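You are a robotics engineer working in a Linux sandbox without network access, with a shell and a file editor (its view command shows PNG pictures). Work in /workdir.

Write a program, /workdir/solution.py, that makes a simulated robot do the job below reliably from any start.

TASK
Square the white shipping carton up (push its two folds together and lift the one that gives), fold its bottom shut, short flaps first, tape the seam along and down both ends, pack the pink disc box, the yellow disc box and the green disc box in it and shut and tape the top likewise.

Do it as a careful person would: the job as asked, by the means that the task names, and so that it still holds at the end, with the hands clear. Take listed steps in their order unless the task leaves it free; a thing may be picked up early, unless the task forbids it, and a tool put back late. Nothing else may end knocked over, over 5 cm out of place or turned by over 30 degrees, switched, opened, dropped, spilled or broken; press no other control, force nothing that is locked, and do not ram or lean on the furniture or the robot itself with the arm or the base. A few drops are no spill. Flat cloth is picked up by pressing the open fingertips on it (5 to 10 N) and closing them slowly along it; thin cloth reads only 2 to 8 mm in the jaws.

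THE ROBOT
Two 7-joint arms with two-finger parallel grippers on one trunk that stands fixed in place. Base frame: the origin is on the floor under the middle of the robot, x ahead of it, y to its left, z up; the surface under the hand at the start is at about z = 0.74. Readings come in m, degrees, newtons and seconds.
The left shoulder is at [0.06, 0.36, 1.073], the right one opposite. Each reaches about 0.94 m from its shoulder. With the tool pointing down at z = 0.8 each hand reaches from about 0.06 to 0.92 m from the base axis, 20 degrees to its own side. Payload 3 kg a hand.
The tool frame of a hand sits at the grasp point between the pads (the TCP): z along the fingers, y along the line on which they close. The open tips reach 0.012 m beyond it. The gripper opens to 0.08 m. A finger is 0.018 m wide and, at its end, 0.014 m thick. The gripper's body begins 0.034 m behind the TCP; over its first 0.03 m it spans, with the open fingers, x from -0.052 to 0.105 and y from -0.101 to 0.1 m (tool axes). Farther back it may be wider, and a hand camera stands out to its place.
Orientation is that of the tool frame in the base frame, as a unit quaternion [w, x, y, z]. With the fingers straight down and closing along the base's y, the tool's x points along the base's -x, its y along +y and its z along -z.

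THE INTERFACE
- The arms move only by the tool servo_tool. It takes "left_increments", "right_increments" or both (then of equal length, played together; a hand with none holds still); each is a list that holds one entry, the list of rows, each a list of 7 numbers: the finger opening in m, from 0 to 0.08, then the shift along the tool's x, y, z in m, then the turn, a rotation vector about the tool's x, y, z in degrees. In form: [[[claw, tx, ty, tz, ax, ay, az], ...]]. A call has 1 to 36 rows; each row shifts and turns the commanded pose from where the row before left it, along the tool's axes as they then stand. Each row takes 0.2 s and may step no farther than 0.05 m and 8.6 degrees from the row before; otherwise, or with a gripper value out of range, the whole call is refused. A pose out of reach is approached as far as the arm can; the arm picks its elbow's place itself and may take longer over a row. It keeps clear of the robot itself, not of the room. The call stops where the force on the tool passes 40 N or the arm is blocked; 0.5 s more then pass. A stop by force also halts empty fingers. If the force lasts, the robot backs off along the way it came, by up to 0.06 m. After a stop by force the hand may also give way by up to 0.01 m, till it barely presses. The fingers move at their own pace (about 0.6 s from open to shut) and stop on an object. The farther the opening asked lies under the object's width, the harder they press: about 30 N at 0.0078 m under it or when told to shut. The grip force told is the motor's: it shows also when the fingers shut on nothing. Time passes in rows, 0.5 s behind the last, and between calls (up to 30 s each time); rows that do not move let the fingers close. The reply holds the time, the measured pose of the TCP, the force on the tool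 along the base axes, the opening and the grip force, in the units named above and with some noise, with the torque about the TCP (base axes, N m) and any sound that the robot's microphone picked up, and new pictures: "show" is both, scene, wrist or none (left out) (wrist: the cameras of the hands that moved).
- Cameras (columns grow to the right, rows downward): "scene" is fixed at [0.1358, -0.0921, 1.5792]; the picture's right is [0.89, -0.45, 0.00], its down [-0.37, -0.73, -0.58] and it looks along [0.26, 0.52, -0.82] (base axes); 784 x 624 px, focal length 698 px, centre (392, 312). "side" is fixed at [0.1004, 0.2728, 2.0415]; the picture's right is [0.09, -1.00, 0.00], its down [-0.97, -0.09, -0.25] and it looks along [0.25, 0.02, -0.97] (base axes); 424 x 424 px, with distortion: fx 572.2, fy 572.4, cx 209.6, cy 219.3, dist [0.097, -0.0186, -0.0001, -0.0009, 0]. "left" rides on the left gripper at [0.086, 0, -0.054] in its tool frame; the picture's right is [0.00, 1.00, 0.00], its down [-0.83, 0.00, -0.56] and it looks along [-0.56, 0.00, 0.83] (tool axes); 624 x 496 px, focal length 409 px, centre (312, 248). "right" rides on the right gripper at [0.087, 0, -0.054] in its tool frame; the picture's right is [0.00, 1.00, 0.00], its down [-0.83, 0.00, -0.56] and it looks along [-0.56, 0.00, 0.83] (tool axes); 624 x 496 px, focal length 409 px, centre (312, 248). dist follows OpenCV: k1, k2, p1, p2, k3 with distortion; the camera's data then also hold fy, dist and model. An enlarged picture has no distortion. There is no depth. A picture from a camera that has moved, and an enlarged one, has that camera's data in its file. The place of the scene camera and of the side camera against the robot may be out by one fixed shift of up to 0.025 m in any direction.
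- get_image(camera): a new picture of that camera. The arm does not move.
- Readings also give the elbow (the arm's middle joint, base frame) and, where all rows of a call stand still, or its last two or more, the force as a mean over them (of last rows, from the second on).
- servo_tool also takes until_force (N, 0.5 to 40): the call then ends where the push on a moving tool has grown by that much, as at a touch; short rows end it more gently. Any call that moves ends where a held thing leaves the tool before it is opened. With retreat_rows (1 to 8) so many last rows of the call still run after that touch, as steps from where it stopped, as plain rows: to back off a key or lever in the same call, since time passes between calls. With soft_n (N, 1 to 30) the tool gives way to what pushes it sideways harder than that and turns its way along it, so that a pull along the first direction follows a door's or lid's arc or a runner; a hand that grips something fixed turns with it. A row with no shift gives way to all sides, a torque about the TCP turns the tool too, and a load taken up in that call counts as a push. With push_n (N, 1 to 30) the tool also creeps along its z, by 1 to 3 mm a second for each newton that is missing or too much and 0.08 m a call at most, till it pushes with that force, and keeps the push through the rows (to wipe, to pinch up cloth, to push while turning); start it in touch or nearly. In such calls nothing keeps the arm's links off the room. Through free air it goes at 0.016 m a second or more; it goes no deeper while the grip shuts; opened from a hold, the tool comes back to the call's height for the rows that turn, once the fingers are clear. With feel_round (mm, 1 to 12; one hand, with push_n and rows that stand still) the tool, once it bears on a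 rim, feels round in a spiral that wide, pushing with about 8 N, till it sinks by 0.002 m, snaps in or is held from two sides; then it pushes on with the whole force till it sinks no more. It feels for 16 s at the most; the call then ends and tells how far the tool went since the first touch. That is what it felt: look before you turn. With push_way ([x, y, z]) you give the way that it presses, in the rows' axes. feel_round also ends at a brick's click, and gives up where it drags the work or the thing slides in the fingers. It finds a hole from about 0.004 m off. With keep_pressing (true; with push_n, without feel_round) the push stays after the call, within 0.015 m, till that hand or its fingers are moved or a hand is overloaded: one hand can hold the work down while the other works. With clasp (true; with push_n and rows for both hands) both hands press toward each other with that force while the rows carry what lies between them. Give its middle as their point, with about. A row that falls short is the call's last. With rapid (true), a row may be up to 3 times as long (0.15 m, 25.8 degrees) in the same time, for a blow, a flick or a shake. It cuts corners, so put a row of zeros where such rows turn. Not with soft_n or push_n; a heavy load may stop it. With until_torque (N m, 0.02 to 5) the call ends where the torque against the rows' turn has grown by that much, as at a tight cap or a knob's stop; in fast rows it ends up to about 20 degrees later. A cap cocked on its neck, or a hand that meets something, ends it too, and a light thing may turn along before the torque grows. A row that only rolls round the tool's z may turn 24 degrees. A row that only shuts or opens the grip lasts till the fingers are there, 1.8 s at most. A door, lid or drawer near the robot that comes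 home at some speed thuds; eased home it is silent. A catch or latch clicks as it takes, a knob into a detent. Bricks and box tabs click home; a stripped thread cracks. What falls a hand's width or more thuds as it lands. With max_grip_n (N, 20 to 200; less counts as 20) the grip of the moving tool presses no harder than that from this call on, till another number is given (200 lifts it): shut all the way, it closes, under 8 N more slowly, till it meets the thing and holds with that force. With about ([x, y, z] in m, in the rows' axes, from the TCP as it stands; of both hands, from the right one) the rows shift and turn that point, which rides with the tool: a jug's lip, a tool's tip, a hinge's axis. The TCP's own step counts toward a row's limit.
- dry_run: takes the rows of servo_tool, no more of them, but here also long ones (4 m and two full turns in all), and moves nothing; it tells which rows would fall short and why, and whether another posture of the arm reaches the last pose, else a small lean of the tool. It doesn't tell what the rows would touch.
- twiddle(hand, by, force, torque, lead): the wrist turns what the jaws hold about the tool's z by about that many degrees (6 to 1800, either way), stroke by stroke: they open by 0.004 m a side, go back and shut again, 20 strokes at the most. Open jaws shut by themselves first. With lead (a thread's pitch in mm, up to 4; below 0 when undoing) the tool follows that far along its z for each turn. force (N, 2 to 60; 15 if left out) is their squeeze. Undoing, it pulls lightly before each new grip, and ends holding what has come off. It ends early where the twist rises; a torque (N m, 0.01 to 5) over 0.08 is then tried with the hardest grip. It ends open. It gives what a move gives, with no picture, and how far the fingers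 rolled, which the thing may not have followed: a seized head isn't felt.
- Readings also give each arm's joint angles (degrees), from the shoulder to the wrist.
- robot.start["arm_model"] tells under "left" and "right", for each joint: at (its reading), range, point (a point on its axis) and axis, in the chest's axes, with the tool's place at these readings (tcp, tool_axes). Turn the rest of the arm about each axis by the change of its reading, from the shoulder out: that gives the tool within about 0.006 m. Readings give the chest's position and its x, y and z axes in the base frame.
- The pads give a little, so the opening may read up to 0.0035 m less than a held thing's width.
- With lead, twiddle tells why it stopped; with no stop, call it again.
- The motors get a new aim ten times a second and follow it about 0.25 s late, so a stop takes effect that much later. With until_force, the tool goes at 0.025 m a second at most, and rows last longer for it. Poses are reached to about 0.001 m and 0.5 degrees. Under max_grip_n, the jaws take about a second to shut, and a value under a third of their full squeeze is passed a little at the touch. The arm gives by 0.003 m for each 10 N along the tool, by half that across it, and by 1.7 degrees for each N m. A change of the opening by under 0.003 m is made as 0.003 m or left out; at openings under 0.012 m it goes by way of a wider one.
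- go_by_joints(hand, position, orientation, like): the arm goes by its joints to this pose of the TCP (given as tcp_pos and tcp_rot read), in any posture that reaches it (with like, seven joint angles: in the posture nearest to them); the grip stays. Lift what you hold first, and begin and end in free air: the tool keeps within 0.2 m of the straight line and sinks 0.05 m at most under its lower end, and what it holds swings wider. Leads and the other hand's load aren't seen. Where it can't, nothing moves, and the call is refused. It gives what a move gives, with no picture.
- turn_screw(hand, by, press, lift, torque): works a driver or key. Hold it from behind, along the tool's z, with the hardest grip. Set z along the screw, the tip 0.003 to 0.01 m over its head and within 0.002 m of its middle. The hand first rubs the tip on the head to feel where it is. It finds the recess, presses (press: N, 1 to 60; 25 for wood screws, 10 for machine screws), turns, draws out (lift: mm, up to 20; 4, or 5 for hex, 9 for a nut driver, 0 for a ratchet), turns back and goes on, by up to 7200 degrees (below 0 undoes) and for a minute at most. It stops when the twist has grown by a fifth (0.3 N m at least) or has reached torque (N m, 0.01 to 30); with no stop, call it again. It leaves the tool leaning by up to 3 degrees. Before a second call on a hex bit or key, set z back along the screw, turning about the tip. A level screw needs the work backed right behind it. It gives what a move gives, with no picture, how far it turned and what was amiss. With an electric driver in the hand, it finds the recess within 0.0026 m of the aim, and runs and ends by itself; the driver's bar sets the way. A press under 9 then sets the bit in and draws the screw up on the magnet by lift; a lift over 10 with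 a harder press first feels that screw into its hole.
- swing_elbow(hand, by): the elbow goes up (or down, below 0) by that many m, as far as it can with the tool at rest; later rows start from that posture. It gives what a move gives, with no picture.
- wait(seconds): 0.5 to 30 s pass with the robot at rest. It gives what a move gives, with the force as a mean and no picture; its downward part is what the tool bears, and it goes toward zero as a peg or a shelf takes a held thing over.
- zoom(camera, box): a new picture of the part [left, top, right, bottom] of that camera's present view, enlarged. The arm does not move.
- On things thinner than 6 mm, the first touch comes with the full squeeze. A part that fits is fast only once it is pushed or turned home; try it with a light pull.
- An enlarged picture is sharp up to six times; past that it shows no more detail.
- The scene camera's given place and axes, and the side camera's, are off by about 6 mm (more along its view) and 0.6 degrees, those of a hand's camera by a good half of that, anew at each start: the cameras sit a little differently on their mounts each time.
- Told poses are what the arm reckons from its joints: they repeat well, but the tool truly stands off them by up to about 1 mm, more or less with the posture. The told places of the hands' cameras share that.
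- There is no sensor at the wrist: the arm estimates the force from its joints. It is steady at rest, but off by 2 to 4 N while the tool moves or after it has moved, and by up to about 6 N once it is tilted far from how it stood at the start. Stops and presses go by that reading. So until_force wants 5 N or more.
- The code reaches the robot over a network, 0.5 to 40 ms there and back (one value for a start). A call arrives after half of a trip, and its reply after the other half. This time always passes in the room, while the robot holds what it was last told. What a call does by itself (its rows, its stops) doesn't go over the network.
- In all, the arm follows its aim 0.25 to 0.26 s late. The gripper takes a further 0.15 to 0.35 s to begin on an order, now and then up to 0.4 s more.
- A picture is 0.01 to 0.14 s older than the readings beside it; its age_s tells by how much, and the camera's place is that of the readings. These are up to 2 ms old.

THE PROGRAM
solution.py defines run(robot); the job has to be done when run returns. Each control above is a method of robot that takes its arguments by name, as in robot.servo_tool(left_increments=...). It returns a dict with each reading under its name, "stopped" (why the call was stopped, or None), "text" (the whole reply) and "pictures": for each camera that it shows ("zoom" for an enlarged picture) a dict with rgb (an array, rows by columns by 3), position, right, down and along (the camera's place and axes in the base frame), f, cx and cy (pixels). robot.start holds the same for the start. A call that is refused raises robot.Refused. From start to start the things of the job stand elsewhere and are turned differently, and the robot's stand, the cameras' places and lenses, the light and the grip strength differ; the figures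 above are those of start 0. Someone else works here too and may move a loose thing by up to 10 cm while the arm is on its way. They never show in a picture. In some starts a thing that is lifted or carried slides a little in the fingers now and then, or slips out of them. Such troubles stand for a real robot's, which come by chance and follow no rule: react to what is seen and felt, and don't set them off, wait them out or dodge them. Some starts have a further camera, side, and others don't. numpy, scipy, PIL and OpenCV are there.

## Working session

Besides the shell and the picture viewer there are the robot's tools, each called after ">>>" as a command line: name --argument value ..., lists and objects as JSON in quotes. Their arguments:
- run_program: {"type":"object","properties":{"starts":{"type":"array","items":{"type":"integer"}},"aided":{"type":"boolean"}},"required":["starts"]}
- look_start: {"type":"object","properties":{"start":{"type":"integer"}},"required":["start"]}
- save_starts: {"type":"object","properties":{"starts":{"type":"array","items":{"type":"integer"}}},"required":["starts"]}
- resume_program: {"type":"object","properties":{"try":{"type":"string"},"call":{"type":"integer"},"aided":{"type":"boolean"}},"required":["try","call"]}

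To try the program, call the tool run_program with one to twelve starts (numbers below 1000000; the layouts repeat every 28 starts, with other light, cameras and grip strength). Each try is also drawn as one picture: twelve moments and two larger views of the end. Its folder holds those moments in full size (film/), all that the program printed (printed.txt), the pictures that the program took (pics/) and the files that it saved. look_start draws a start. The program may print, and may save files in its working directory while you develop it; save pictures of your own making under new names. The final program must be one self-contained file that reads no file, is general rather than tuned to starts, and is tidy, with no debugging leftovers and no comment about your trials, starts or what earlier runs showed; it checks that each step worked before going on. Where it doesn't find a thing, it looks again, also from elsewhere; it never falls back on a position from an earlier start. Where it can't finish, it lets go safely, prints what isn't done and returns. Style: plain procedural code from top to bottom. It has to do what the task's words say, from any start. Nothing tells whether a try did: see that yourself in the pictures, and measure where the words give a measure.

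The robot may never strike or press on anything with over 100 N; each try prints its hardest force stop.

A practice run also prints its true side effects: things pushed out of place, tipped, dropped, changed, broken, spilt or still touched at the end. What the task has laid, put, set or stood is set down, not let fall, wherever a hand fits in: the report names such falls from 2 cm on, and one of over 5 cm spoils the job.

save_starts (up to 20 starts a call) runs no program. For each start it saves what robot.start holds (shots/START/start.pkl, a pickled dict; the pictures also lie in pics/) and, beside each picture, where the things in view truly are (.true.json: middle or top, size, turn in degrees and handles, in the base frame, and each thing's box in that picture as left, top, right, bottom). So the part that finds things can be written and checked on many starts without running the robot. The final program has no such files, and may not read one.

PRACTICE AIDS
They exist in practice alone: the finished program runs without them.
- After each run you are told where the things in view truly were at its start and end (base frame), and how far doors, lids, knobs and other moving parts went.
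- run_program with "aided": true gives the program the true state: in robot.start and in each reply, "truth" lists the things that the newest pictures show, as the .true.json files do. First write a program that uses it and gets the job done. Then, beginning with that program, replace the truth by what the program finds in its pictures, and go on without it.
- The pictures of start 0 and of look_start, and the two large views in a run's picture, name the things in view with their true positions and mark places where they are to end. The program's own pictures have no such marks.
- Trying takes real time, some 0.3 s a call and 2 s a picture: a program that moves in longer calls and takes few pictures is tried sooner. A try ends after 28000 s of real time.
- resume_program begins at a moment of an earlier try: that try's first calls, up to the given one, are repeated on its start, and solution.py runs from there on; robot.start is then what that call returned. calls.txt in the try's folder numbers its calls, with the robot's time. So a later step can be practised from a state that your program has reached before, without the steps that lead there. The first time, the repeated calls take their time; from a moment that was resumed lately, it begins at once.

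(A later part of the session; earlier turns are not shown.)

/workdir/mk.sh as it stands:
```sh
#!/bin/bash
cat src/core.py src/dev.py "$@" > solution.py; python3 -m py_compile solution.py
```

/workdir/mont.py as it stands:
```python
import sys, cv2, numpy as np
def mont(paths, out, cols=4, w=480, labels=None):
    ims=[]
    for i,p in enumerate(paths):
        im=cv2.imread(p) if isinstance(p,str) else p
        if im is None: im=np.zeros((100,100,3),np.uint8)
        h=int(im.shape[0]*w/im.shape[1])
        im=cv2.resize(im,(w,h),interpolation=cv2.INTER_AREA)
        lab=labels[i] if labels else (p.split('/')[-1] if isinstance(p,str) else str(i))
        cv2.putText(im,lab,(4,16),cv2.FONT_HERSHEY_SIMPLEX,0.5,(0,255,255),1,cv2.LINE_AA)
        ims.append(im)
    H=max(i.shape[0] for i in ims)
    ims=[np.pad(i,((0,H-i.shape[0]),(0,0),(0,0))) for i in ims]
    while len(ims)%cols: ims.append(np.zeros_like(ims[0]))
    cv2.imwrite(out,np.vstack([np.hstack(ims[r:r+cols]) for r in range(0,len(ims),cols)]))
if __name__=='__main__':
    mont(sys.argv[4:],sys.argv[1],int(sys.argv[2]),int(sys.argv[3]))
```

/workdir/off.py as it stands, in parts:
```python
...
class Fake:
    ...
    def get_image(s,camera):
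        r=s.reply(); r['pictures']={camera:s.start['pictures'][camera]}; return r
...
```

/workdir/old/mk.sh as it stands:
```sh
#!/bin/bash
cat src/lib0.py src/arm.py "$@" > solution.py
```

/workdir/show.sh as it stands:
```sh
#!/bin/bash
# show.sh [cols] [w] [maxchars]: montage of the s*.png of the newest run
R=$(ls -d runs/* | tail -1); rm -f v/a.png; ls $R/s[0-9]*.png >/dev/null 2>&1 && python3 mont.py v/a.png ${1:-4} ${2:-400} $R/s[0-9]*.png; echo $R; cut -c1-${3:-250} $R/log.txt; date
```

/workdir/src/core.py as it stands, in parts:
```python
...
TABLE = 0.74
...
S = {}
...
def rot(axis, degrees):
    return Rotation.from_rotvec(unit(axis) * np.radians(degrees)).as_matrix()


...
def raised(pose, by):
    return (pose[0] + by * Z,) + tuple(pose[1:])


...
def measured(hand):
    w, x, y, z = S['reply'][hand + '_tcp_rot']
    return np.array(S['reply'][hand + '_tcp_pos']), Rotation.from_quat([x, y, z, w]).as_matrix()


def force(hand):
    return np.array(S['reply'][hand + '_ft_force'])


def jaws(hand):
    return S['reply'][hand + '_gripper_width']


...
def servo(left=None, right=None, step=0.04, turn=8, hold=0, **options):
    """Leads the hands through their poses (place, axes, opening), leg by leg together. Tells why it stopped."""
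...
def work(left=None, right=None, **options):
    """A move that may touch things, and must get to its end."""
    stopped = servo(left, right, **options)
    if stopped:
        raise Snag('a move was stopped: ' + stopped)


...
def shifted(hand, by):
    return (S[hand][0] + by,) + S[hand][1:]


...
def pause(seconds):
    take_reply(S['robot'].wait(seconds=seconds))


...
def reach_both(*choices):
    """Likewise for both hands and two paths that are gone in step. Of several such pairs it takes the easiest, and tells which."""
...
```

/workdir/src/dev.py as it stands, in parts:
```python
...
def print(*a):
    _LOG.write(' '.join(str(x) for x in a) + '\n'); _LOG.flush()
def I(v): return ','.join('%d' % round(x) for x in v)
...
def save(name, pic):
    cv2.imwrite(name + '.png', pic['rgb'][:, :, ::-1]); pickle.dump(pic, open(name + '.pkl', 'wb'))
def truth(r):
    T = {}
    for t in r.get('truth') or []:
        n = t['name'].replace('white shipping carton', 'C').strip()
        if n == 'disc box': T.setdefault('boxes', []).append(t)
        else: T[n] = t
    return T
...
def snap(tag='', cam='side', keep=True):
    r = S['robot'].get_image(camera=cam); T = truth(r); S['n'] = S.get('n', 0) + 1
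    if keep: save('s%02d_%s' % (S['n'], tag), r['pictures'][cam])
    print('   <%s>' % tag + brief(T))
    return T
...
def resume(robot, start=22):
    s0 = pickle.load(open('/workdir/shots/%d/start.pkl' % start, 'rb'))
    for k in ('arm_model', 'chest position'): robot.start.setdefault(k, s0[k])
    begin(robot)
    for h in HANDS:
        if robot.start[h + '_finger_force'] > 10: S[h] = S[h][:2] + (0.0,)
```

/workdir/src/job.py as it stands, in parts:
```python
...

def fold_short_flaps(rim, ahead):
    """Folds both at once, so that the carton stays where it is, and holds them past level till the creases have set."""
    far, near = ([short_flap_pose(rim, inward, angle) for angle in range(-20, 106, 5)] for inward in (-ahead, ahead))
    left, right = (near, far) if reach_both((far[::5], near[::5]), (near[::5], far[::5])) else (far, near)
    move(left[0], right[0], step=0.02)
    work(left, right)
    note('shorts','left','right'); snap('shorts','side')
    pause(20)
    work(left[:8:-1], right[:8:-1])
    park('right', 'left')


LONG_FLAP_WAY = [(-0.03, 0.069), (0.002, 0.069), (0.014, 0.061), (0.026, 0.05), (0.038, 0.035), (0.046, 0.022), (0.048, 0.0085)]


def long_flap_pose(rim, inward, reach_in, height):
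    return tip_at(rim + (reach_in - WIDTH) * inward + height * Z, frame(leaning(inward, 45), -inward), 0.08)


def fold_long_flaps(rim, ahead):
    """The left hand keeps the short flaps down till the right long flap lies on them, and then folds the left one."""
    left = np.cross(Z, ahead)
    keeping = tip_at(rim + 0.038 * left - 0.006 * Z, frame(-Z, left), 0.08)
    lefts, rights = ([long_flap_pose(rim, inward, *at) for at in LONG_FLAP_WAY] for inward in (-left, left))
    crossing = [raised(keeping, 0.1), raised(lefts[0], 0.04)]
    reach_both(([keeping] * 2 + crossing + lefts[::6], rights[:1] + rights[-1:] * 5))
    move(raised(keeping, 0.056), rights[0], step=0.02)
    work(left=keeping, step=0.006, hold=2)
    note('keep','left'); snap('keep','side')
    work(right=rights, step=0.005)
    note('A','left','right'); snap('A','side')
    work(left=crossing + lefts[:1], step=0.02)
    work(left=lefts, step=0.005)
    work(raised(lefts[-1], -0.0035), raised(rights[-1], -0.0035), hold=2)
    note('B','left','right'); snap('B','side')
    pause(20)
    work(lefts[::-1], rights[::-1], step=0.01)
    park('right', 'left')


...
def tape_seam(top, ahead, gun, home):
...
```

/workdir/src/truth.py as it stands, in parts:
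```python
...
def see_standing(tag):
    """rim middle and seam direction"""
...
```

>>> resume_program --try "045_start22" --call 177 --aided true

```text
start 22: the program ran to its end; ended at 574 s after 69 calls; force stops 0; side effects: none; picture: runs/046_start22/film.png
truly, at the start (base frame, m): white shipping carton middle [0.57, 0.19, 0.741], turned -90.0 degrees; disc box middle [0.439, 0.422, 0.778], turned 115.0 degrees; white shipping carton inside top [0.525, 0.19, 0.813], turned -90.0 degrees; disc box middle [0.542, 0.429, 0.778], turned 42.0 degrees; disc box middle [0.754, 0.37, 0.778], turned 150.0 degrees; white shipping carton back bottom flap middle [0.485, 0.05, 0.75], turned to 0.0 degrees (shut 90.0, open 0.0); white shipping carton right bottom flap middle [0.488, 0.02, 0.744], turned to -0.0 degrees (shut 90.0, open 0.0); white shipping carton back wall middle [0.57, 0.05, 0.75], turned to 178.0 degrees (shut 90.0, open 0.0); white shipping carton right wall middle [0.57, 0.02, 0.744], turned to 2.0 degrees (shut 90.0, open 0.0); white shipping carton back top flap middle [0.655, 0.05, 0.75], turned to 0.0 degrees (shut 90.0, open 0.0); white shipping carton right top flap middle [0.652, 0.02, 0.744], turned to -0.0 degrees (shut 90.0, open 0.0); red tape gun middle [0.589, -0.186, 0.769], turned 10.0 degrees; white shipping carton front bottom flap middle [0.485, 0.19, 0.741], turned to 0.0 degrees (shut 90.0, open 0.0); white shipping carton left bottom flap middle [0.488, 0.22, 0.747], turned to 0.0 degrees (shut 90.0, open 0.0); white shipping carton left wall middle [0.57, 0.22, 0.747], turned to 2.0 degrees (shut 90.0, open 0.0); white shipping carton front top flap middle [0.655, 0.19, 0.741], turned to 0.0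 degrees (shut 90.0, open 0.0)
truly, at the end (base frame, m): white shipping carton middle [0.559, 0.189, 0.791], turned 0.0 degrees; disc box middle [0.605, 0.145, 0.784], turned 0.0 degrees; white shipping carton inside top [0.559, 0.117, 0.747], turned 0.0 degrees; disc box middle [0.606, 0.087, 0.784], turned 0.0 degrees; disc box middle [0.51, 0.116, 0.784], turned -180.0 degrees; white shipping carton left top flap middle [0.458, 0.117, 0.873], turned to 0.3 degrees (shut 90.0, open 0.0); white shipping carton back top flap middle [0.56, 0.016, 0.86], turned to -58.4 degrees (shut 90.0, open 0.0); white shipping carton front top flap middle [0.559, 0.219, 0.86], turned to -57.5 degrees (shut 90.0, open 0.0); white shipping carton right top flap middle [0.661, 0.118, 0.873], turned to 0.2 degrees (shut 90.0, open 0.0); white shipping carton back wall middle [0.56, 0.046, 0.791], turned to 90.7 degrees (shut 90.0, open 0.0); white shipping carton left wall middle [0.458, 0.117, 0.791], turned to 89.3 degrees (shut 90.0, open 0.0)
truly, parts that move: white shipping carton back bottom flap turns from 90 (shut) to 0 (open) degrees: 0 at the start, 0 to 90.1 on the way, 90 at the end; white shipping carton right bottom flap turns from 90 (shut) to 0 (open) degrees: -0 at the start, -0 to 90 on the way, 89.7 at the end; white shipping carton back wall turns from 90 (shut) to 0 (open) degrees: 178 at the start, 90.7 to 178 on the way, 90.7 at the end; white shipping carton right wall turns from 90 (shut) to 0 (open) degrees: 2 at the start, 2 to 89.3 on the way, 89.3 at the end; white shipping carton back top flap turns from 90 (shut) to 0 (open) degrees: 0 at the start, -106.9 to 1.1 on the way, -58.4 at the end; white shipping carton right top flap turns from 90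 (shut) to 0 (open) degrees: -0 at the start, -0 to 0.2 on the way, 0.2 at the end; white shipping carton front bottom flap turns from 90 (shut) to 0 (open) degrees: 0 at the start, 0 to 90.3 on the way, 90 at the end; white shipping carton left bottom flap turns from 90 (shut) to 0 (open) degrees: 0 at the start, 0 to 90 on the way, 89.7 at the end
```

```bash
cd /workdir; ./show.sh 3 520
```

```text
runs/046_start22
   <upright> lw=89 | C 559,191,791 yaw 0 tilt 90
[spread] t=454.1 | L p=560,239,842 e=0,-1,3 F=0,-2,7 g=0.0 | R p=559,0,841 e=0,0,2 F=0,1,6 g=0.0
   <spread> ftf=-105 btf=-107 bbf=90 fbf=90 rw=89 rbf=90 lbf=90 | C 559,191,791 yaw 0 tilt 90
   <spread> btf=-58 ftf=-58 lw=89 | C 558,191,791 yaw 0 tilt 90
   ranks [np.float64(7.5), np.float64(1.0)]
   reach left rank 1.0 J -13,-30,5,144,3,65,105 -> 9,29,12,121,-12,31,29 
   grip 0.0311
[over] t=483.4 | L p=596,148,926 e=1,1,-1 F=-1,0,0 g=30.8 q=6,16,15,121,-6,44,26
[z 0.050] t=486.1 | L p=596,149,866 e=1,1,-1 F=0,-1,1 g=30.8
[z 0.030] t=487.9 | L p=596,149,846 e=1,1,-1 F=0,0,1 g=30.8
[z 0.015] t=489.4 | L p=595,149,832 e=0,1,0 F=0,-1,2 g=30.8
[z 0.005] t=490.9 | L p=596,149,824 e=1,1,2 F=0,0,7 g=30.8
[z 0.000] t=492.2 | L p=596,148,824 e=1,0,7 F=-3,1,16 g=30.8
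   <in> rw=89 rbf=90 ftf=-71 fbf=90 bbf=90 lbf=90 btf=-58 | C 558,191,791 yaw 0 tilt 90
   ranks [np.float64(3.9), np.float64(3.5)]
   reach left rank 3.5 J -24,-14,16,130,4,64,31 -> 0,35,27,115,-26,36,44 
   grip 0.0311
[over] t=516.5 | L p=594,89,927 e=-1,-1,0 F=0,0,0 g=31.1 q=-11,24,40,115,-21,48,41
[z 0.050] t=519.2 | L p=594,89,867 e=-1,-1,0 F=0,0,1 g=31.1
[z 0.030] t=520.9 | L p=594,89,847 e=-1,-1,0 F=0,-1,1 g=31.1
[z 0.015] t=522.5 | L p=594,89,832 e=-1,-1,0 F=0,0,1 g=31.1
[z 0.005] t=524.0 | L p=594,89,822 e=-1,-1,0 F=1,0,1 g=31.1
[z 0.000] t=525.3 | L p=593,89,818 e=-2,-1,1 F=2,0,4 g=30.8
   <in> rw=89 bbf=90 rbf=90 btf=-77 fbf=90 lbf=90 ftf=-57 | C 559,189,794 yaw 0 tilt 91
   ranks [np.float64(4.3), np.float64(4.2)]
   reach left rank 4.2 J -10,29,14,75,-7,77,-207 -> 8,23,18,132,-16,26,-141 
   grip 0.0311
[over] t=554.6 | L p=523,119,927 e=0,0,0 F=0,0,0 g=31.1 q=2,8,25,132,-5,40,-149
[z 0.050] t=557.4 | L p=523,119,867 e=0,0,0 F=0,0,1 g=31.1
[z 0.030] t=559.1 | L p=523,119,847 e=0,0,0 F=0,0,1 g=31.1
[z 0.015] t=560.6 | L p=523,119,832 e=0,0,0 F=0,-1,1 g=31.1
[z 0.005] t=562.1 | L p=523,119,822 e=0,0,0 F=0,0,2 g=31.1
[z 0.000] t=563.4 | L p=524,118,819 e=0,-1,2 F=1,0,5 g=31.1
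   <in> lbf=90 fbf=90 bbf=90 ftf=-63 btf=-62 rbf=90 rw=89 | C 559,189,791 yaw 0 tilt 90
   <packed> btf=-58 ftf=-58 lw=89 | C 559,189,791 yaw 0 tilt 90 | box 605,145,784 yaw 0 tilt 0 | box 606,87,784 yaw 0 tilt 0 | box 510,116,784 yaw -180 tilt 0
   <end> btf=-58 ftf=-58 lw=89 | C 559,189,791 yaw 0 tilt 90 | box 605,145,784 yaw 0 tilt 0 | box 606,87,784 yaw 0 tilt 0 | box 510,116,784 yaw -180 tilt 0
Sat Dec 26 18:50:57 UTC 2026
```

View /workdir/v/a.png

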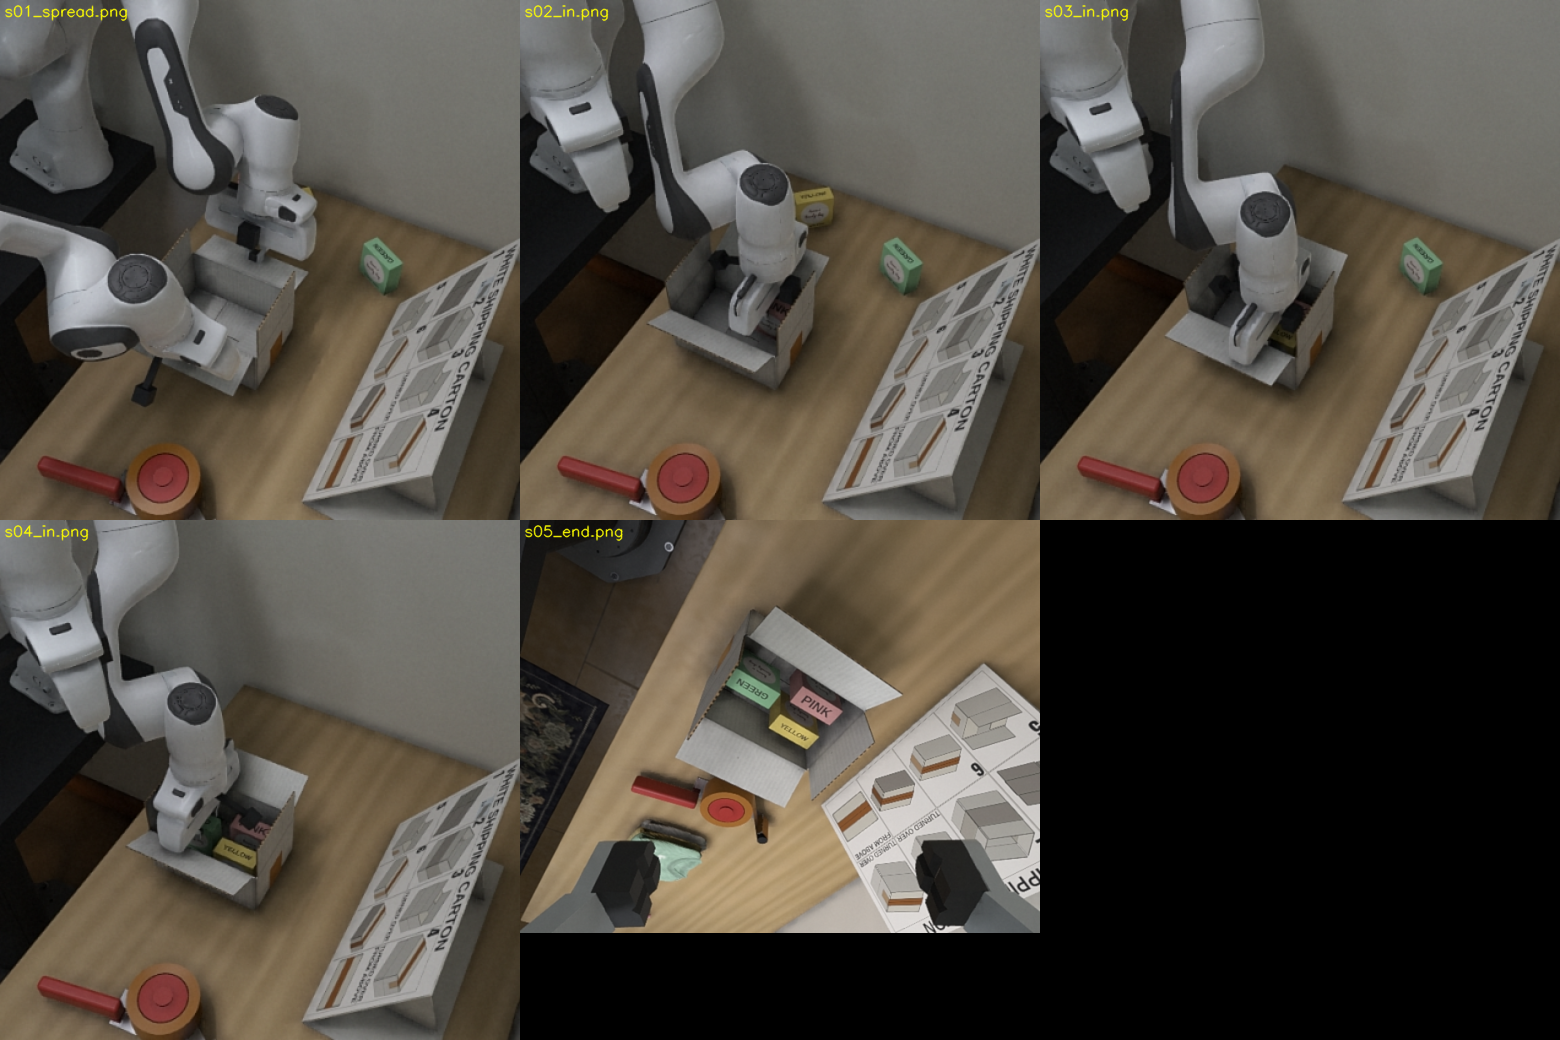

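```bash
cd /workdir; python3 - <<'EOF'
s=open('src/job.py').read()
s=s.replace("def fold_short_flaps(rim, ahead):","def fold_short_flaps(rim, ahead, deepest):").replace("range(-20, 106, 5)","range(-20, deepest + 1, 5)")
s=s.replace("def fold_long_flaps(rim, ahead):","def fold_long_flaps(rim, ahead, spread):")
s=s.replace("""    lefts, rights = ([long_flap_pose(rim, inward, *at) for at in LONG_FLAP_WAY] for inward in (-left, left))
    crossing = [raised(keeping, 0.1), raised(lefts[0], 0.04)]
    reach_both(([keeping] * 2 + crossing + lefts[::6], rights[:1] + rights[-1:] * 5))""",
"""    way = (SPREAD_FLAP_WAY if spread else LONG_FLAP_WAY[:1]) + LONG_FLAP_WAY[1:]
    lefts, rights = ([long_flap_pose(rim, inward, *at) for at in way] for inward in (-left, left))
    crossing = [raised(keeping, 0.1), long_flap_pose(rim, -left, way[0][0], 0.11)]
    reach_both(([keeping] * 2 + crossing + [lefts[0], lefts[-1]], rights[:1] + rights[-1:] * 5))""")
s=s.replace("work(lefts[::-1], rights[::-1], step=0.01)","work(lefts[:-7:-1], rights[:-7:-1], step=0.01)\n    work(shifted('left', 0.02 * (left + Z)), shifted('right', 0.02 * (Z - left)), step=0.01)")
s=s.replace("\n\ndef long_flap_pose","SPREAD_FLAP_WAY = [(-0.09, 0.032), (-0.055, 0.032), (-0.035, 0.048), (-0.016, 0.062)]\n\n\ndef long_flap_pose")
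s=s.replace("(0.048, 0.0085)]\n\nSPREAD","(0.048, 0.0085)]\nSPREAD")
open('src/job.py','w').write(s)
EOF
cat > src/x1.py <<'EOF'
def run(robot):
    resume(robot); S['plans']=2; S['watch']=('C',); S['quiet']=1
    S['place']=np.array([0.56,0.12,TABLE])
    rim,ahead=see_standing('packed')
    fold_short_flaps(rim,ahead,100)
    rim,ahead=see_standing('short2')
    fold_long_flaps(rim,ahead,True)
    rim,ahead=see_standing('long2')
    gun=np.array([0.59,-0.187,0.769]),rot(Z,10)
    tape_seam(rim+0.0015*Z,ahead,gun,gun)
    see_standing('taped2'); snap('end','left'); snap('end','scene')
EOF
./mk.sh src/job.py src/truth.py src/x1.py; tail -6 runs/046_start22/calls.txt
```

```text
241 570.3 s servo_tool
242 574.0 s servo_tool
243 574.0 s get_image
244 574.0 s get_image
245 574.0 s get_image
246 574.1 s get_image
```

>>> resume_program --try "046_start22" --call 242 --aided true

```text
start 22: the program crashed; ended at 711 s after 56 calls; force stops 0; side effects: order back top is still touched; order front top is still touched; picture: runs/047_start22/film.png
truly, at the start (base frame, m): white shipping carton middle [0.57, 0.19, 0.741], turned -90.0 degrees; disc box middle [0.439, 0.422, 0.778], turned 115.0 degrees; white shipping carton inside top [0.525, 0.19, 0.813], turned -90.0 degrees; disc box middle [0.542, 0.429, 0.778], turned 42.0 degrees; disc box middle [0.754, 0.37, 0.778], turned 150.0 degrees; white shipping carton back bottom flap middle [0.485, 0.05, 0.75], turned to 0.0 degrees (shut 90.0, open 0.0); white shipping carton right bottom flap middle [0.488, 0.02, 0.744], turned to -0.0 degrees (shut 90.0, open 0.0); white shipping carton back wall middle [0.57, 0.05, 0.75], turned to 178.0 degrees (shut 90.0, open 0.0); white shipping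 carton right wall middle [0.57, 0.02, 0.744], turned to 2.0 degrees (shut 90.0, open 0.0); white shipping carton back top flap middle [0.655, 0.05, 0.75], turned to 0.0 degrees (shut 90.0, open 0.0); white shipping carton right top flap middle [0.652, 0.02, 0.744], turned to -0.0 degrees (shut 90.0, open 0.0); red tape gun middle [0.589, -0.186, 0.769], turned 10.0 degrees; white shipping carton front bottom flap middle [0.485, 0.19, 0.741], turned to 0.0 degrees (shut 90.0, open 0.0); white shipping carton left bottom flap middle [0.488, 0.22, 0.747], turned to 0.0 degrees (shut 90.0, open 0.0); white shipping carton left wall middle [0.57, 0.22, 0.747], turned to 2.0 degrees (shut 90.0, open 0.0); white shipping carton front top flap middle [0.655, 0.19, 0.741], turned to 0.0 degrees (shut 90.0, open 0.0)
truly, at the end (base frame, m): white shipping carton middle [0.556, 0.179, 0.791], turned 1.0 degrees; disc box middle [0.608, 0.077, 0.784], turned 1.0 degrees; white shipping carton left top flap middle [0.492, 0.106, 0.838], turned to 89.6 degrees (shut 90.0, open 0.0); white shipping carton left wall middle [0.457, 0.105, 0.791], turned to 89.3 degrees (shut 90.0, open 0.0); white shipping carton back top flap middle [0.56, 0.071, 0.843], turned to 87.7 degrees (shut 90.0, open 0.0); white shipping carton front top flap middle [0.557, 0.143, 0.842], turned to 88.1 degrees (shut 90.0, open 0.0); white shipping carton back wall middle [0.561, 0.035, 0.791], turned to 90.7 degrees (shut 90.0, open 0.0); white shipping carton back bottom flap middle [0.56, 0.071, 0.741], turned to 90.0 degrees (shut 90.0, open 0.0); white shipping carton right top flap middle [0.625, 0.108, 0.838], turned to 89.5 degrees (shut 90.0, open 0.0); white shipping carton right wall middle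 [0.66, 0.109, 0.791], turned to 89.3 degrees (shut 90.0, open 0.0); red tape gun middle [0.621, -0.308, 0.802], turned 88.0 degrees; folded baby t-shirt middle [0.599, -0.445, 0.79], turned -100.0 degrees; folded baby t-shirt middle [0.589, -0.428, 0.77], turned -90.0 degrees; folded baby t-shirt middle [0.59, -0.419, 0.75], turned -91.0 degrees; leaflet middle [0.909, 0.12, 0.873], turned -90.0 degrees
truly, parts that move: white shipping carton back bottom flap turns from 90 (shut) to 0 (open) degrees: 0 at the start, 0 to 90 on the way, 90 at the end; white shipping carton right bottom flap turns from 90 (shut) to 0 (open) degrees: -0 at the start, -0 to 89.8 on the way, 89.7 at the end; white shipping carton back wall turns from 90 (shut) to 0 (open) degrees: 178 at the start, 90.7 to 178 on the way, 90.7 at the end; white shipping carton right wall turns from 90 (shut) to 0 (open) degrees: 2 at the start, 2 to 89.3 on the way, 89.3 at the end; white shipping carton back top flap turns from 90 (shut) to 0 (open) degrees: 0 at the start, -106.9 to 90.3 on the way, 87.7 at the end; white shipping carton right top flap turns from 90 (shut) to 0 (open) degrees: -0 at the start, -0 to 101.5 on the way, 89.5 at the end; white shipping carton front bottom flap turns from 90 (shut) to 0 (open) degrees: 0 at the start, 0 to 90.2 on the way, 90 at the end; white shipping carton left bottom flap turns from 90 (shut) to 0 (open) degrees: 0 at the start, 0 to 89.8 on the way, 89.7 at the end
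Traceback (most recent call last):
  File "solution.py", line 805, in run
    tape_seam(rim+0.0015*Z,ahead,gun,gun)
    ~~~~~~~~~^^^^^^^^^^^^^^^^^^^^^^^^^^^^
  File "solution.py", line 661, in tape_seam
    work(right=lifted, step=0.012)
    ~~~~^^^^^^^^^^^^^^^^^^^^^^^^^^
  File "solution.py", line 155, in work
    raise Snag('a move was stopped: ' + stopped)
<run_path>.Snag: a move was stopped: stopped in row 21 (right hand): the held thing left the tool; the commanded pose is now the measured one
```

```bash
cd /workdir; ./show.sh 3 520 | grep -v "^   -\?1[0-9][0-9],-[68]"
```

```text
runs/047_start22
   <packed> btf=-58 ftf=-58 lw=89 | C 559,188,791 yaw 0 tilt 90
   reach right rank 1.8 J -45,-37,87,114,31,60,-34 -> -71,-55,121,116,50,24,-42 
[shorts] t=589.6 | L p=613,126,849 e=2,0,2 F=4,-1,6 g=0.0 | R p=507,108,849 e=-1,1,2 F=-2,0,4 g=0.0
   <shorts> rtf=101 ltf=100 rw=89 lbf=90 btf=-58 ftf=-57 bbf=90 fbf=90 | C 554,189,791 yaw 1 tilt 90
   reach right rank 0.6 J 8,-11,29,111,6,77,-20 -> 8,-11,29,111,6,77,-20 
   <short2> btf=-58 ftf=-57 ltf=60 rtf=60 lw=89 | C 554,189,791 yaw 1 tilt 90
   reach left rank 1.6 s 11,-3,11,118,1,65,-67 -> 1,20,14,131,71,41,-136 
[keep] t=632.4 | L p=554,156,848 e=-2,1,1 F=0,0,5
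   <keep> ftf=-57 btf=-58 ltf=94 rtf=94 fbf=90 rw=89 lbf=90 bbf=90 | C 554,189,791 yaw 1 tilt 90
[A] t=641.6 | L p=554,157,848 e=-2,1,1 F=0,1,5 | R p=556,85,859 e=-1,-1,1 F=1,1,6
   <A> btf=86 ltf=94 ftf=-57 rtf=94 fbf=90 bbf=90 rw=89 lbf=90 | C 555,196,791 yaw 1 tilt 90
[B] t=655.7 | L p=554,149,857 e=-2,-1,2 F=2,-3,8 | R p=557,83,857 e=-1,-2,3 F=-1,-3,8
   <B> ftf=90 btf=90 ltf=90 rtf=90 fbf=90 bbf=90 rw=89 lbf=90 | C 556,179,791 yaw 1 tilt 90
   <long2> btf=46 ftf=46 ltf=87 rtf=87 lw=89 | C 556,179,791 yaw 1 tilt 90
   reach left rank 4.4 J 69,-13,-35,126,-8,64,38 -> 55,31,-45,124,83,60,-136 
   reach right rank 1.1 s -1,-12,17,131,3,48,5 -> -13,20,58,140,129,47,-20 
     !! t=711.2 stopped in row 21 (right hand): the held thing left the tool; the commanded pose is now the measured one
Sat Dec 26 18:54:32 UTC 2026
```

View /workdir/v/a.png

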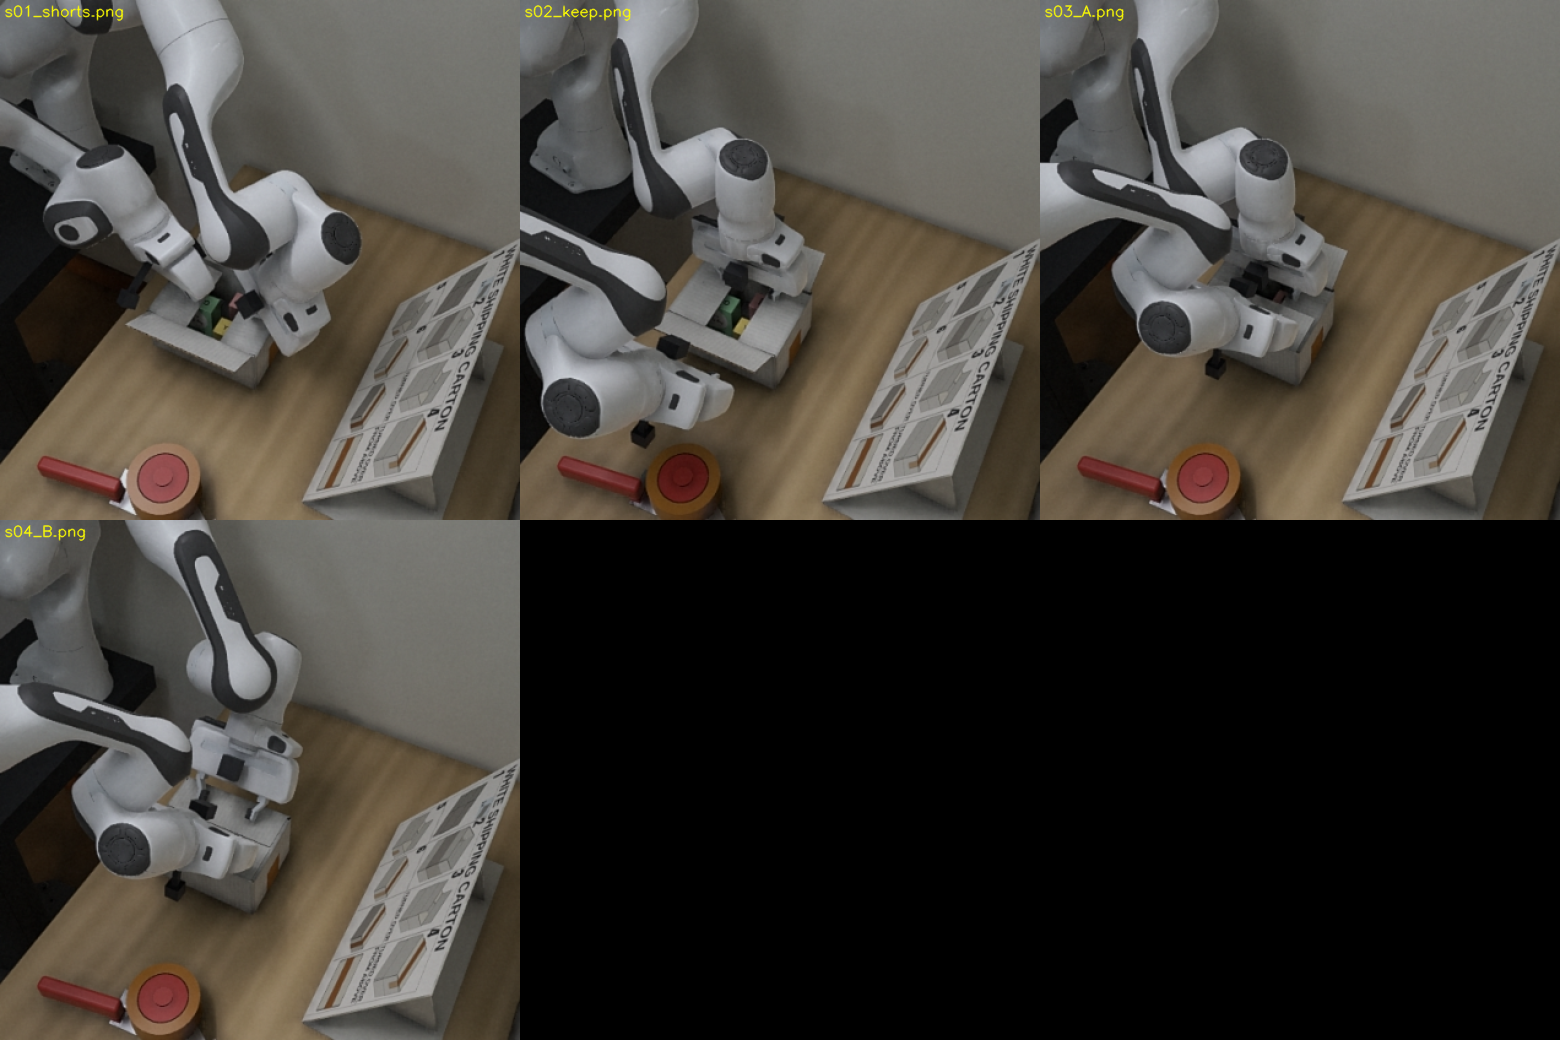

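```bash
cd /workdir; ls runs/047_start22/film; tail -12 runs/047_start22/calls.txt; cat runs/047_start22/printed.txt | head -20
```

```text
00_439s.png
01_462s.png
02_488s.png
03_517s.png
04_545s.png
05_574s.png
06_574s.png
07_610s.png
08_622s.png
09_656s.png
10_686s.png
11_711s.png
284 685.9 s get_image
285 689.7 s go_by_joints
286 690.9 s servo_tool
287 692.9 s servo_tool
288 694.5 s servo_tool
289 697.8 s servo_tool
290 699.8 s servo_tool
291 700.7 s servo_tool
292 702.2 s servo_tool
293 704.3 s servo_tool
294 705.7 s servo_tool
295 711.2 s servo_tool
Traceback (most recent call last):
  File "solution.py", line 805, in run
    tape_seam(rim+0.0015*Z,ahead,gun,gun)
    ~~~~~~~~~^^^^^^^^^^^^^^^^^^^^^^^^^^^^
  File "solution.py", line 661, in tape_seam
    work(right=lifted, step=0.012)
    ~~~~^^^^^^^^^^^^^^^^^^^^^^^^^^
  File "solution.py", line 155, in work
    raise Snag('a move was stopped: ' + stopped)
<run_path>.Snag: a move was stopped: stopped in row 21 (right hand): the held thing left the tool; the commanded pose is now the measured one
```

View /workdir/runs/047_start22/film.png

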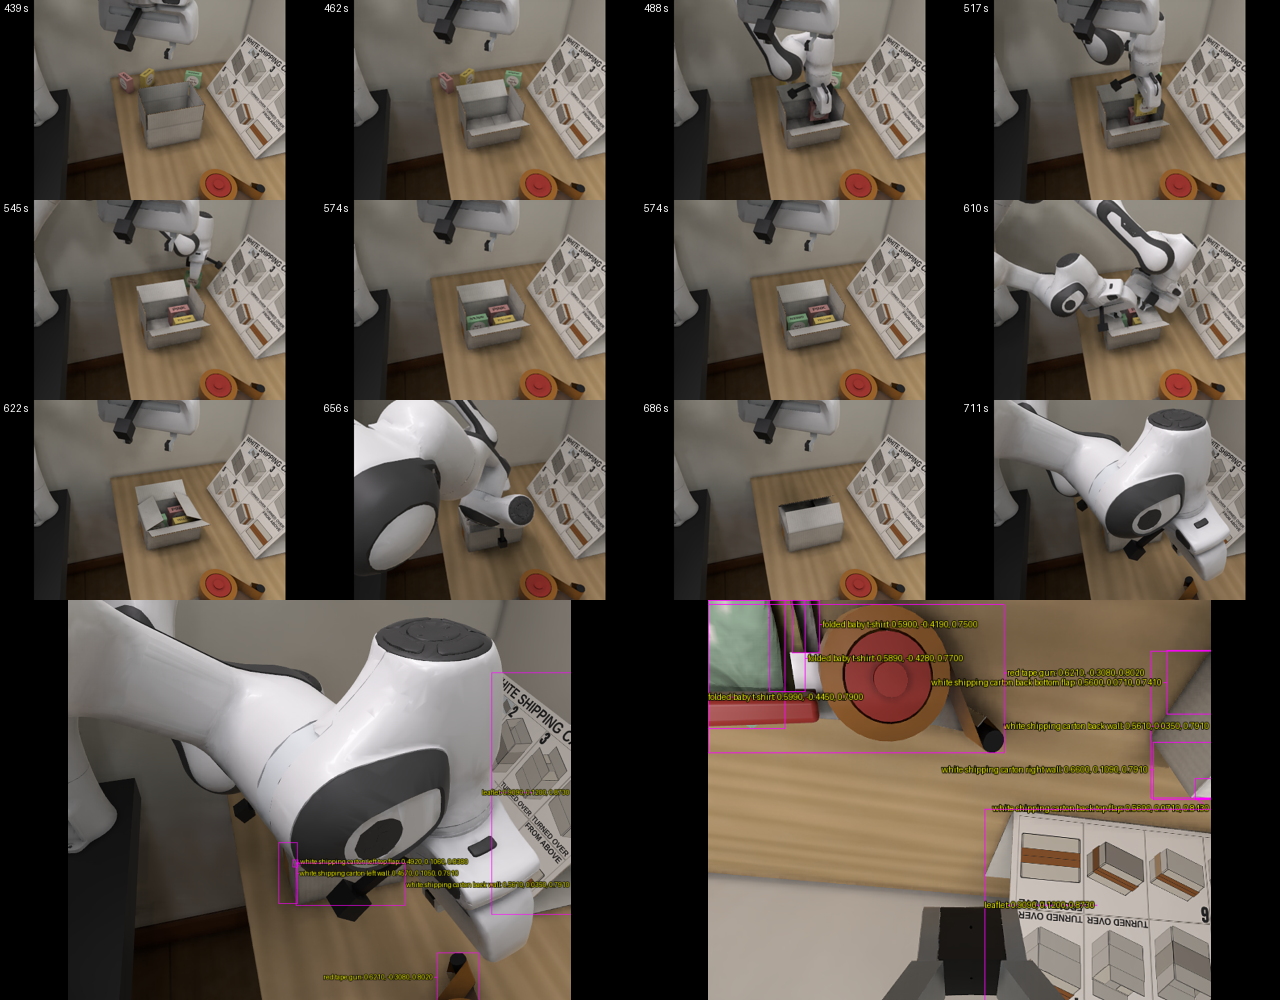

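```bash
cd /workdir; cat > src/x1.py <<'EOF'
def run(robot):
    resume(robot); S['plans']=2; S['watch']=('red tape gun',); S['quiet']=0
    def G(tag):
        r=robot.get_image(camera='right'); T=truth(r); t=T.get('red tape gun',{}); print(tag,'t=%.1f'%r['time_s'],I(measured('right')[0]*1000),'g %.1f'%(jaws('right')*1000),S['reply']['right_finger_force'],I(force('right')),np.round(S['reply']['right_torque'],2),t.get('centre'),t.get('yaw'),t.get('tilt'))
        S['n']=S.get('n',0)+1; save('s%02d_%s'%(S['n'],tag),r['pictures']['right'])
    G('grip')
    work(right=raised(S['right'],0.02),step=0.005); G('a')
    for k in range(5):
        st=servo(right=raised(S['right'],0.05),step=0.012); G('b')
        if st: break
    pause(10); G('c')
EOF
./mk.sh src/job.py src/truth.py src/x1.py
```

```text
(no output)
```

>>> resume_program --try "047_start22" --call 293 --aided true

```text
start 22: the program crashed; ended at 705 s after 1 calls; force stops 0; side effects: order back top is still touched; order front top is still touched; tape gun is still touched; picture: runs/048_start22/film.png
truly, at the start (base frame, m): white shipping carton middle [0.57, 0.19, 0.741], turned -90.0 degrees; disc box middle [0.439, 0.422, 0.778], turned 115.0 degrees; white shipping carton inside top [0.525, 0.19, 0.813], turned -90.0 degrees; disc box middle [0.542, 0.429, 0.778], turned 42.0 degrees; disc box middle [0.754, 0.37, 0.778], turned 150.0 degrees; white shipping carton back bottom flap middle [0.485, 0.05, 0.75], turned to 0.0 degrees (shut 90.0, open 0.0); white shipping carton right bottom flap middle [0.488, 0.02, 0.744], turned to -0.0 degrees (shut 90.0, open 0.0); white shipping carton back wall middle [0.57, 0.05, 0.75], turned to 178.0 degrees (shut 90.0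, open 0.0); white shipping carton right wall middle [0.57, 0.02, 0.744], turned to 2.0 degrees (shut 90.0, open 0.0); white shipping carton back top flap middle [0.655, 0.05, 0.75], turned to 0.0 degrees (shut 90.0, open 0.0); white shipping carton right top flap middle [0.652, 0.02, 0.744], turned to -0.0 degrees (shut 90.0, open 0.0); red tape gun middle [0.589, -0.186, 0.769], turned 10.0 degrees; white shipping carton front bottom flap middle [0.485, 0.19, 0.741], turned to 0.0 degrees (shut 90.0, open 0.0); white shipping carton left bottom flap middle [0.488, 0.22, 0.747], turned to 0.0 degrees (shut 90.0, open 0.0); white shipping carton left wall middle [0.57, 0.22, 0.747], turned to 2.0 degrees (shut 90.0, open 0.0); white shipping carton front top flap middle [0.655, 0.19, 0.741], turned to 0.0 degrees (shut 90.0, open 0.0)
truly, at the end (base frame, m): white shipping carton middle [0.559, 0.182, 0.791], turned 0.0 degrees; disc box middle [0.606, 0.139, 0.784], turned -1.0 degrees; white shipping carton inside top [0.559, 0.111, 0.747], turned 0.0 degrees; disc box middle [0.606, 0.078, 0.784], turned -1.0 degrees; disc box middle [0.51, 0.111, 0.784], turned 179.0 degrees; white shipping carton left top flap middle [0.493, 0.111, 0.838], turned to 89.8 degrees (shut 90.0, open 0.0); red tape gun middle [0.591, -0.189, 0.769], turned 10.0 degrees; white shipping carton left wall middle [0.458, 0.111, 0.791], turned to 89.3 degrees (shut 90.0, open 0.0); white shipping carton back top flap middle [0.56, 0.075, 0.841], turned to 90.1 degrees (shut 90.0, open 0.0); white shipping carton front top flap middle [0.559, 0.147, 0.841], turned to 90.1 degrees (shut 90.0, open 0.0); white shipping carton left bottom flap middle [0.493, 0.111, 0.745], turned to 89.7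 degrees (shut 90.0, open 0.0); white shipping carton back wall middle [0.56, 0.039, 0.791], turned to 90.7 degrees (shut 90.0, open 0.0); white shipping carton back bottom flap middle [0.56, 0.075, 0.741], turned to 90.0 degrees (shut 90.0, open 0.0); white shipping carton right top flap middle [0.626, 0.11, 0.838], turned to 89.8 degrees (shut 90.0, open 0.0); white shipping carton front bottom flap middle [0.559, 0.147, 0.741], turned to 90.0 degrees (shut 90.0, open 0.0); white shipping carton right bottom flap middle [0.626, 0.11, 0.745], turned to 89.7 degrees (shut 90.0, open 0.0)
truly, parts that move: white shipping carton back bottom flap turns from 90 (shut) to 0 (open) degrees: 0 at the start, 0 to 90 on the way, 90 at the end; white shipping carton right bottom flap turns from 90 (shut) to 0 (open) degrees: -0 at the start, -0 to 89.7 on the way, 89.7 at the end; white shipping carton back wall turns from 90 (shut) to 0 (open) degrees: 178 at the start, 90.7 to 178 on the way, 90.7 at the end; white shipping carton right wall turns from 90 (shut) to 0 (open) degrees: 2 at the start, 2 to 89.3 on the way, 89.3 at the end; white shipping carton back top flap turns from 90 (shut) to 0 (open) degrees: 0 at the start, -58.4 to 90.3 on the way, 90.1 at the end; white shipping carton right top flap turns from 90 (shut) to 0 (open) degrees: -0 at the start, -0 to 101.6 on the way, 89.8 at the end; white shipping carton front bottom flap turns from 90 (shut) to 0 (open) degrees: 0 at the start, 0 to 90 on the way, 90 at the end; white shipping carton left bottom flap turns from 90 (shut) to 0 (open) degrees: 0 at the start, 0 to 89.7 on the way, 89.7 at the end
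Traceback (most recent call last):
  File "solution.py", line 801, in run
    G('grip')
    ~^^^^^^^^
  File "solution.py", line 799, in G
    r=robot.get_image(camera='right'); T=truth(r); t=T.get('red tape gun',{}); print(tag,'t=%.1f'%r['time_s'],I(measured('right')[0]*1000),'g %.1f'%(jaws('right')*1000),S['reply']['right_finger_force'],I(force('right')),np.round(S['reply']['right_torque'],2),t.get('centre'),t.get('yaw'),t.get('tilt'))
                                                                                                  ~^^^^^^^^^^
KeyError: 'time_s'
```

```bash
cd /workdir; ./show.sh 4 360
```

```text
runs/048_start22
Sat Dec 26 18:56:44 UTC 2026
```

View /workdir/v/a.png

```text
The path /workdir/v/a.png does not exist. Please provide a valid path.
```

```bash
cd /workdir; sed -i "s/%r\['time_s'\],I(measured/%S['reply']['time_s'],I(measured/" src/x1.py; ./mk.sh src/job.py src/truth.py src/x1.py
```

```text
(no output)
```

>>> resume_program --try "047_start22" --call 293 --aided true

```text
start 22: the program ran to its end; ended at 725 s after 15 calls; force stops 0; side effects: order back top is still touched; order front top is still touched; tape gun is still touched; picture: runs/049_start22/film.png
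truly, at the start (base frame, m): white shipping carton middle [0.57, 0.19, 0.741], turned -90.0 degrees; disc box middle [0.439, 0.422, 0.778], turned 115.0 degrees; white shipping carton inside top [0.525, 0.19, 0.813], turned -90.0 degrees; disc box middle [0.542, 0.429, 0.778], turned 42.0 degrees; disc box middle [0.754, 0.37, 0.778], turned 150.0 degrees; white shipping carton back bottom flap middle [0.485, 0.05, 0.75], turned to 0.0 degrees (shut 90.0, open 0.0); white shipping carton right bottom flap middle [0.488, 0.02, 0.744], turned to -0.0 degrees (shut 90.0, open 0.0); white shipping carton back wall middle [0.57, 0.05, 0.75], turned to 178.0 degrees (shut 90.0, open 0.0); white shipping carton right wall middle [0.57, 0.02, 0.744], turned to 2.0 degrees (shut 90.0, open 0.0); white shipping carton back top flap middle [0.655, 0.05, 0.75], turned to 0.0 degrees (shut 90.0, open 0.0); white shipping carton right top flap middle [0.652, 0.02, 0.744], turned to -0.0 degrees (shut 90.0, open 0.0); red tape gun middle [0.589, -0.186, 0.769], turned 10.0 degrees; white shipping carton front bottom flap middle [0.485, 0.19, 0.741], turned to 0.0 degrees (shut 90.0, open 0.0); white shipping carton left bottom flap middle [0.488, 0.22, 0.747], turned to 0.0 degrees (shut 90.0, open 0.0); white shipping carton left wall middle [0.57, 0.22, 0.747], turned to 2.0 degrees (shut 90.0, open 0.0); white shipping carton front top flap middle [0.655, 0.19, 0.741], turned to 0.0 degrees (shut 90.0, open 0.0)
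truly, at the end (base frame, m): white shipping carton middle [0.559, 0.182, 0.791], turned 0.0 degrees; white shipping carton left top flap middle [0.494, 0.111, 0.838], turned to 89.8 degrees (shut 90.0, open 0.0); red tape gun middle [0.59, -0.189, 1.039], turned 10.0 degrees; white shipping carton left wall middle [0.458, 0.111, 0.791], turned to 89.3 degrees (shut 90.0, open 0.0); white shipping carton back top flap middle [0.56, 0.075, 0.841], turned to 90.2 degrees (shut 90.0, open 0.0); white shipping carton front top flap middle [0.559, 0.147, 0.841], turned to 90.2 degrees (shut 90.0, open 0.0); white shipping carton back wall middle [0.56, 0.039, 0.791], turned to 90.7 degrees (shut 90.0, open 0.0); white shipping carton right top flap middle [0.626, 0.11, 0.838], turned to 89.8 degrees (shut 90.0, open 0.0); white shipping carton right wall middle [0.661, 0.11, 0.791], turned to 89.3 degrees (shut 90.0, open 0.0); folded baby t-shirt middle [0.589, -0.421, 0.79], turned -90.0 degrees; folded baby t-shirt middle [0.589, -0.426, 0.77], turned -89.0 degrees; folded baby t-shirt middle [0.59, -0.419, 0.75], turned -91.0 degrees; leaflet middle [0.909, 0.12, 0.873], turned -90.0 degrees
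truly, parts that move: white shipping carton back bottom flap turns from 90 (shut) to 0 (open) degrees: 0 at the start, 0 to 0 on the way, 0 at the end; white shipping carton right bottom flap turns from 90 (shut) to 0 (open) degrees: -0 at the start, -0 to -0 on the way, -0 at the end; white shipping carton back wall turns from 90 (shut) to 0 (open) degrees: 178 at the start, 90.7 to 178 on the way, 90.7 at the end; white shipping carton right wall turns from 90 (shut) to 0 (open) degrees: 2 at the start, 2 to 89.3 on the way, 89.3 at the end; white shipping carton back top flap turns from 90 (shut) to 0 (open) degrees: 0 at the start, 0 to 90.2 on the way, 90.2 at the end; white shipping carton right top flap turns from 90 (shut) to 0 (open) degrees: -0 at the start, -0 to 89.9 on the way, 89.8 at the end; white shipping carton front bottom flap turns from 90 (shut) to 0 (open) degrees: 0 at the start, 0 to 0 on the way, 0 at the end; white shipping carton left bottom flap turns from 90 (shut) to 0 (open) degrees: 0 at the start, 0 to 0 on the way, 0 at the end
```

```bash
cd /workdir; ./show.sh 4 360
```

```text
runs/049_start22
grip t=705.4 559,-212,771 g 21.8 31.1 0,0,2 [ 0.22  0.19 -0.01] [0.591, -0.189, 0.769] 10.0 0
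a t=706.7 558,-213,790 g 21.8 31.2 0,0,-3 [-0.2   0.56 -0.01] [0.59, -0.189, 0.789] 10.0 0
b t=708.2 559,-212,840 g 21.8 30.5 0,0,-2 [-0.14  0.39 -0.05] [0.591, -0.189, 0.838] 10.0 0
b t=709.8 558,-212,891 g 21.8 31.3 0,0,-4 [-0.06  0.38  0.03] [0.59, -0.189, 0.889] 10.0 0
b t=711.3 558,-212,941 g 21.8 30.8 0,-1,-4 [-0.01  0.35  0.06] [0.591, -0.189, 0.939] 10.0 0
b t=712.9 559,-212,991 g 21.8 30.6 0,1,-4 [-0.57  0.34  0.02] [0.591, -0.189, 0.989] 10.0 0
b t=714.4 558,-212,1041 g 21.8 31.4 -1,-1,-2 [0.05 0.32 0.05] [0.59, -0.189, 1.039] 10.0 0
c t=725.0 558,-212,1041 g 21.8 30.9 -1,-1,-1 [0.04 0.34 0.09] [0.59, -0.189, 1.039] 10.0 0
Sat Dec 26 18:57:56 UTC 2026
```

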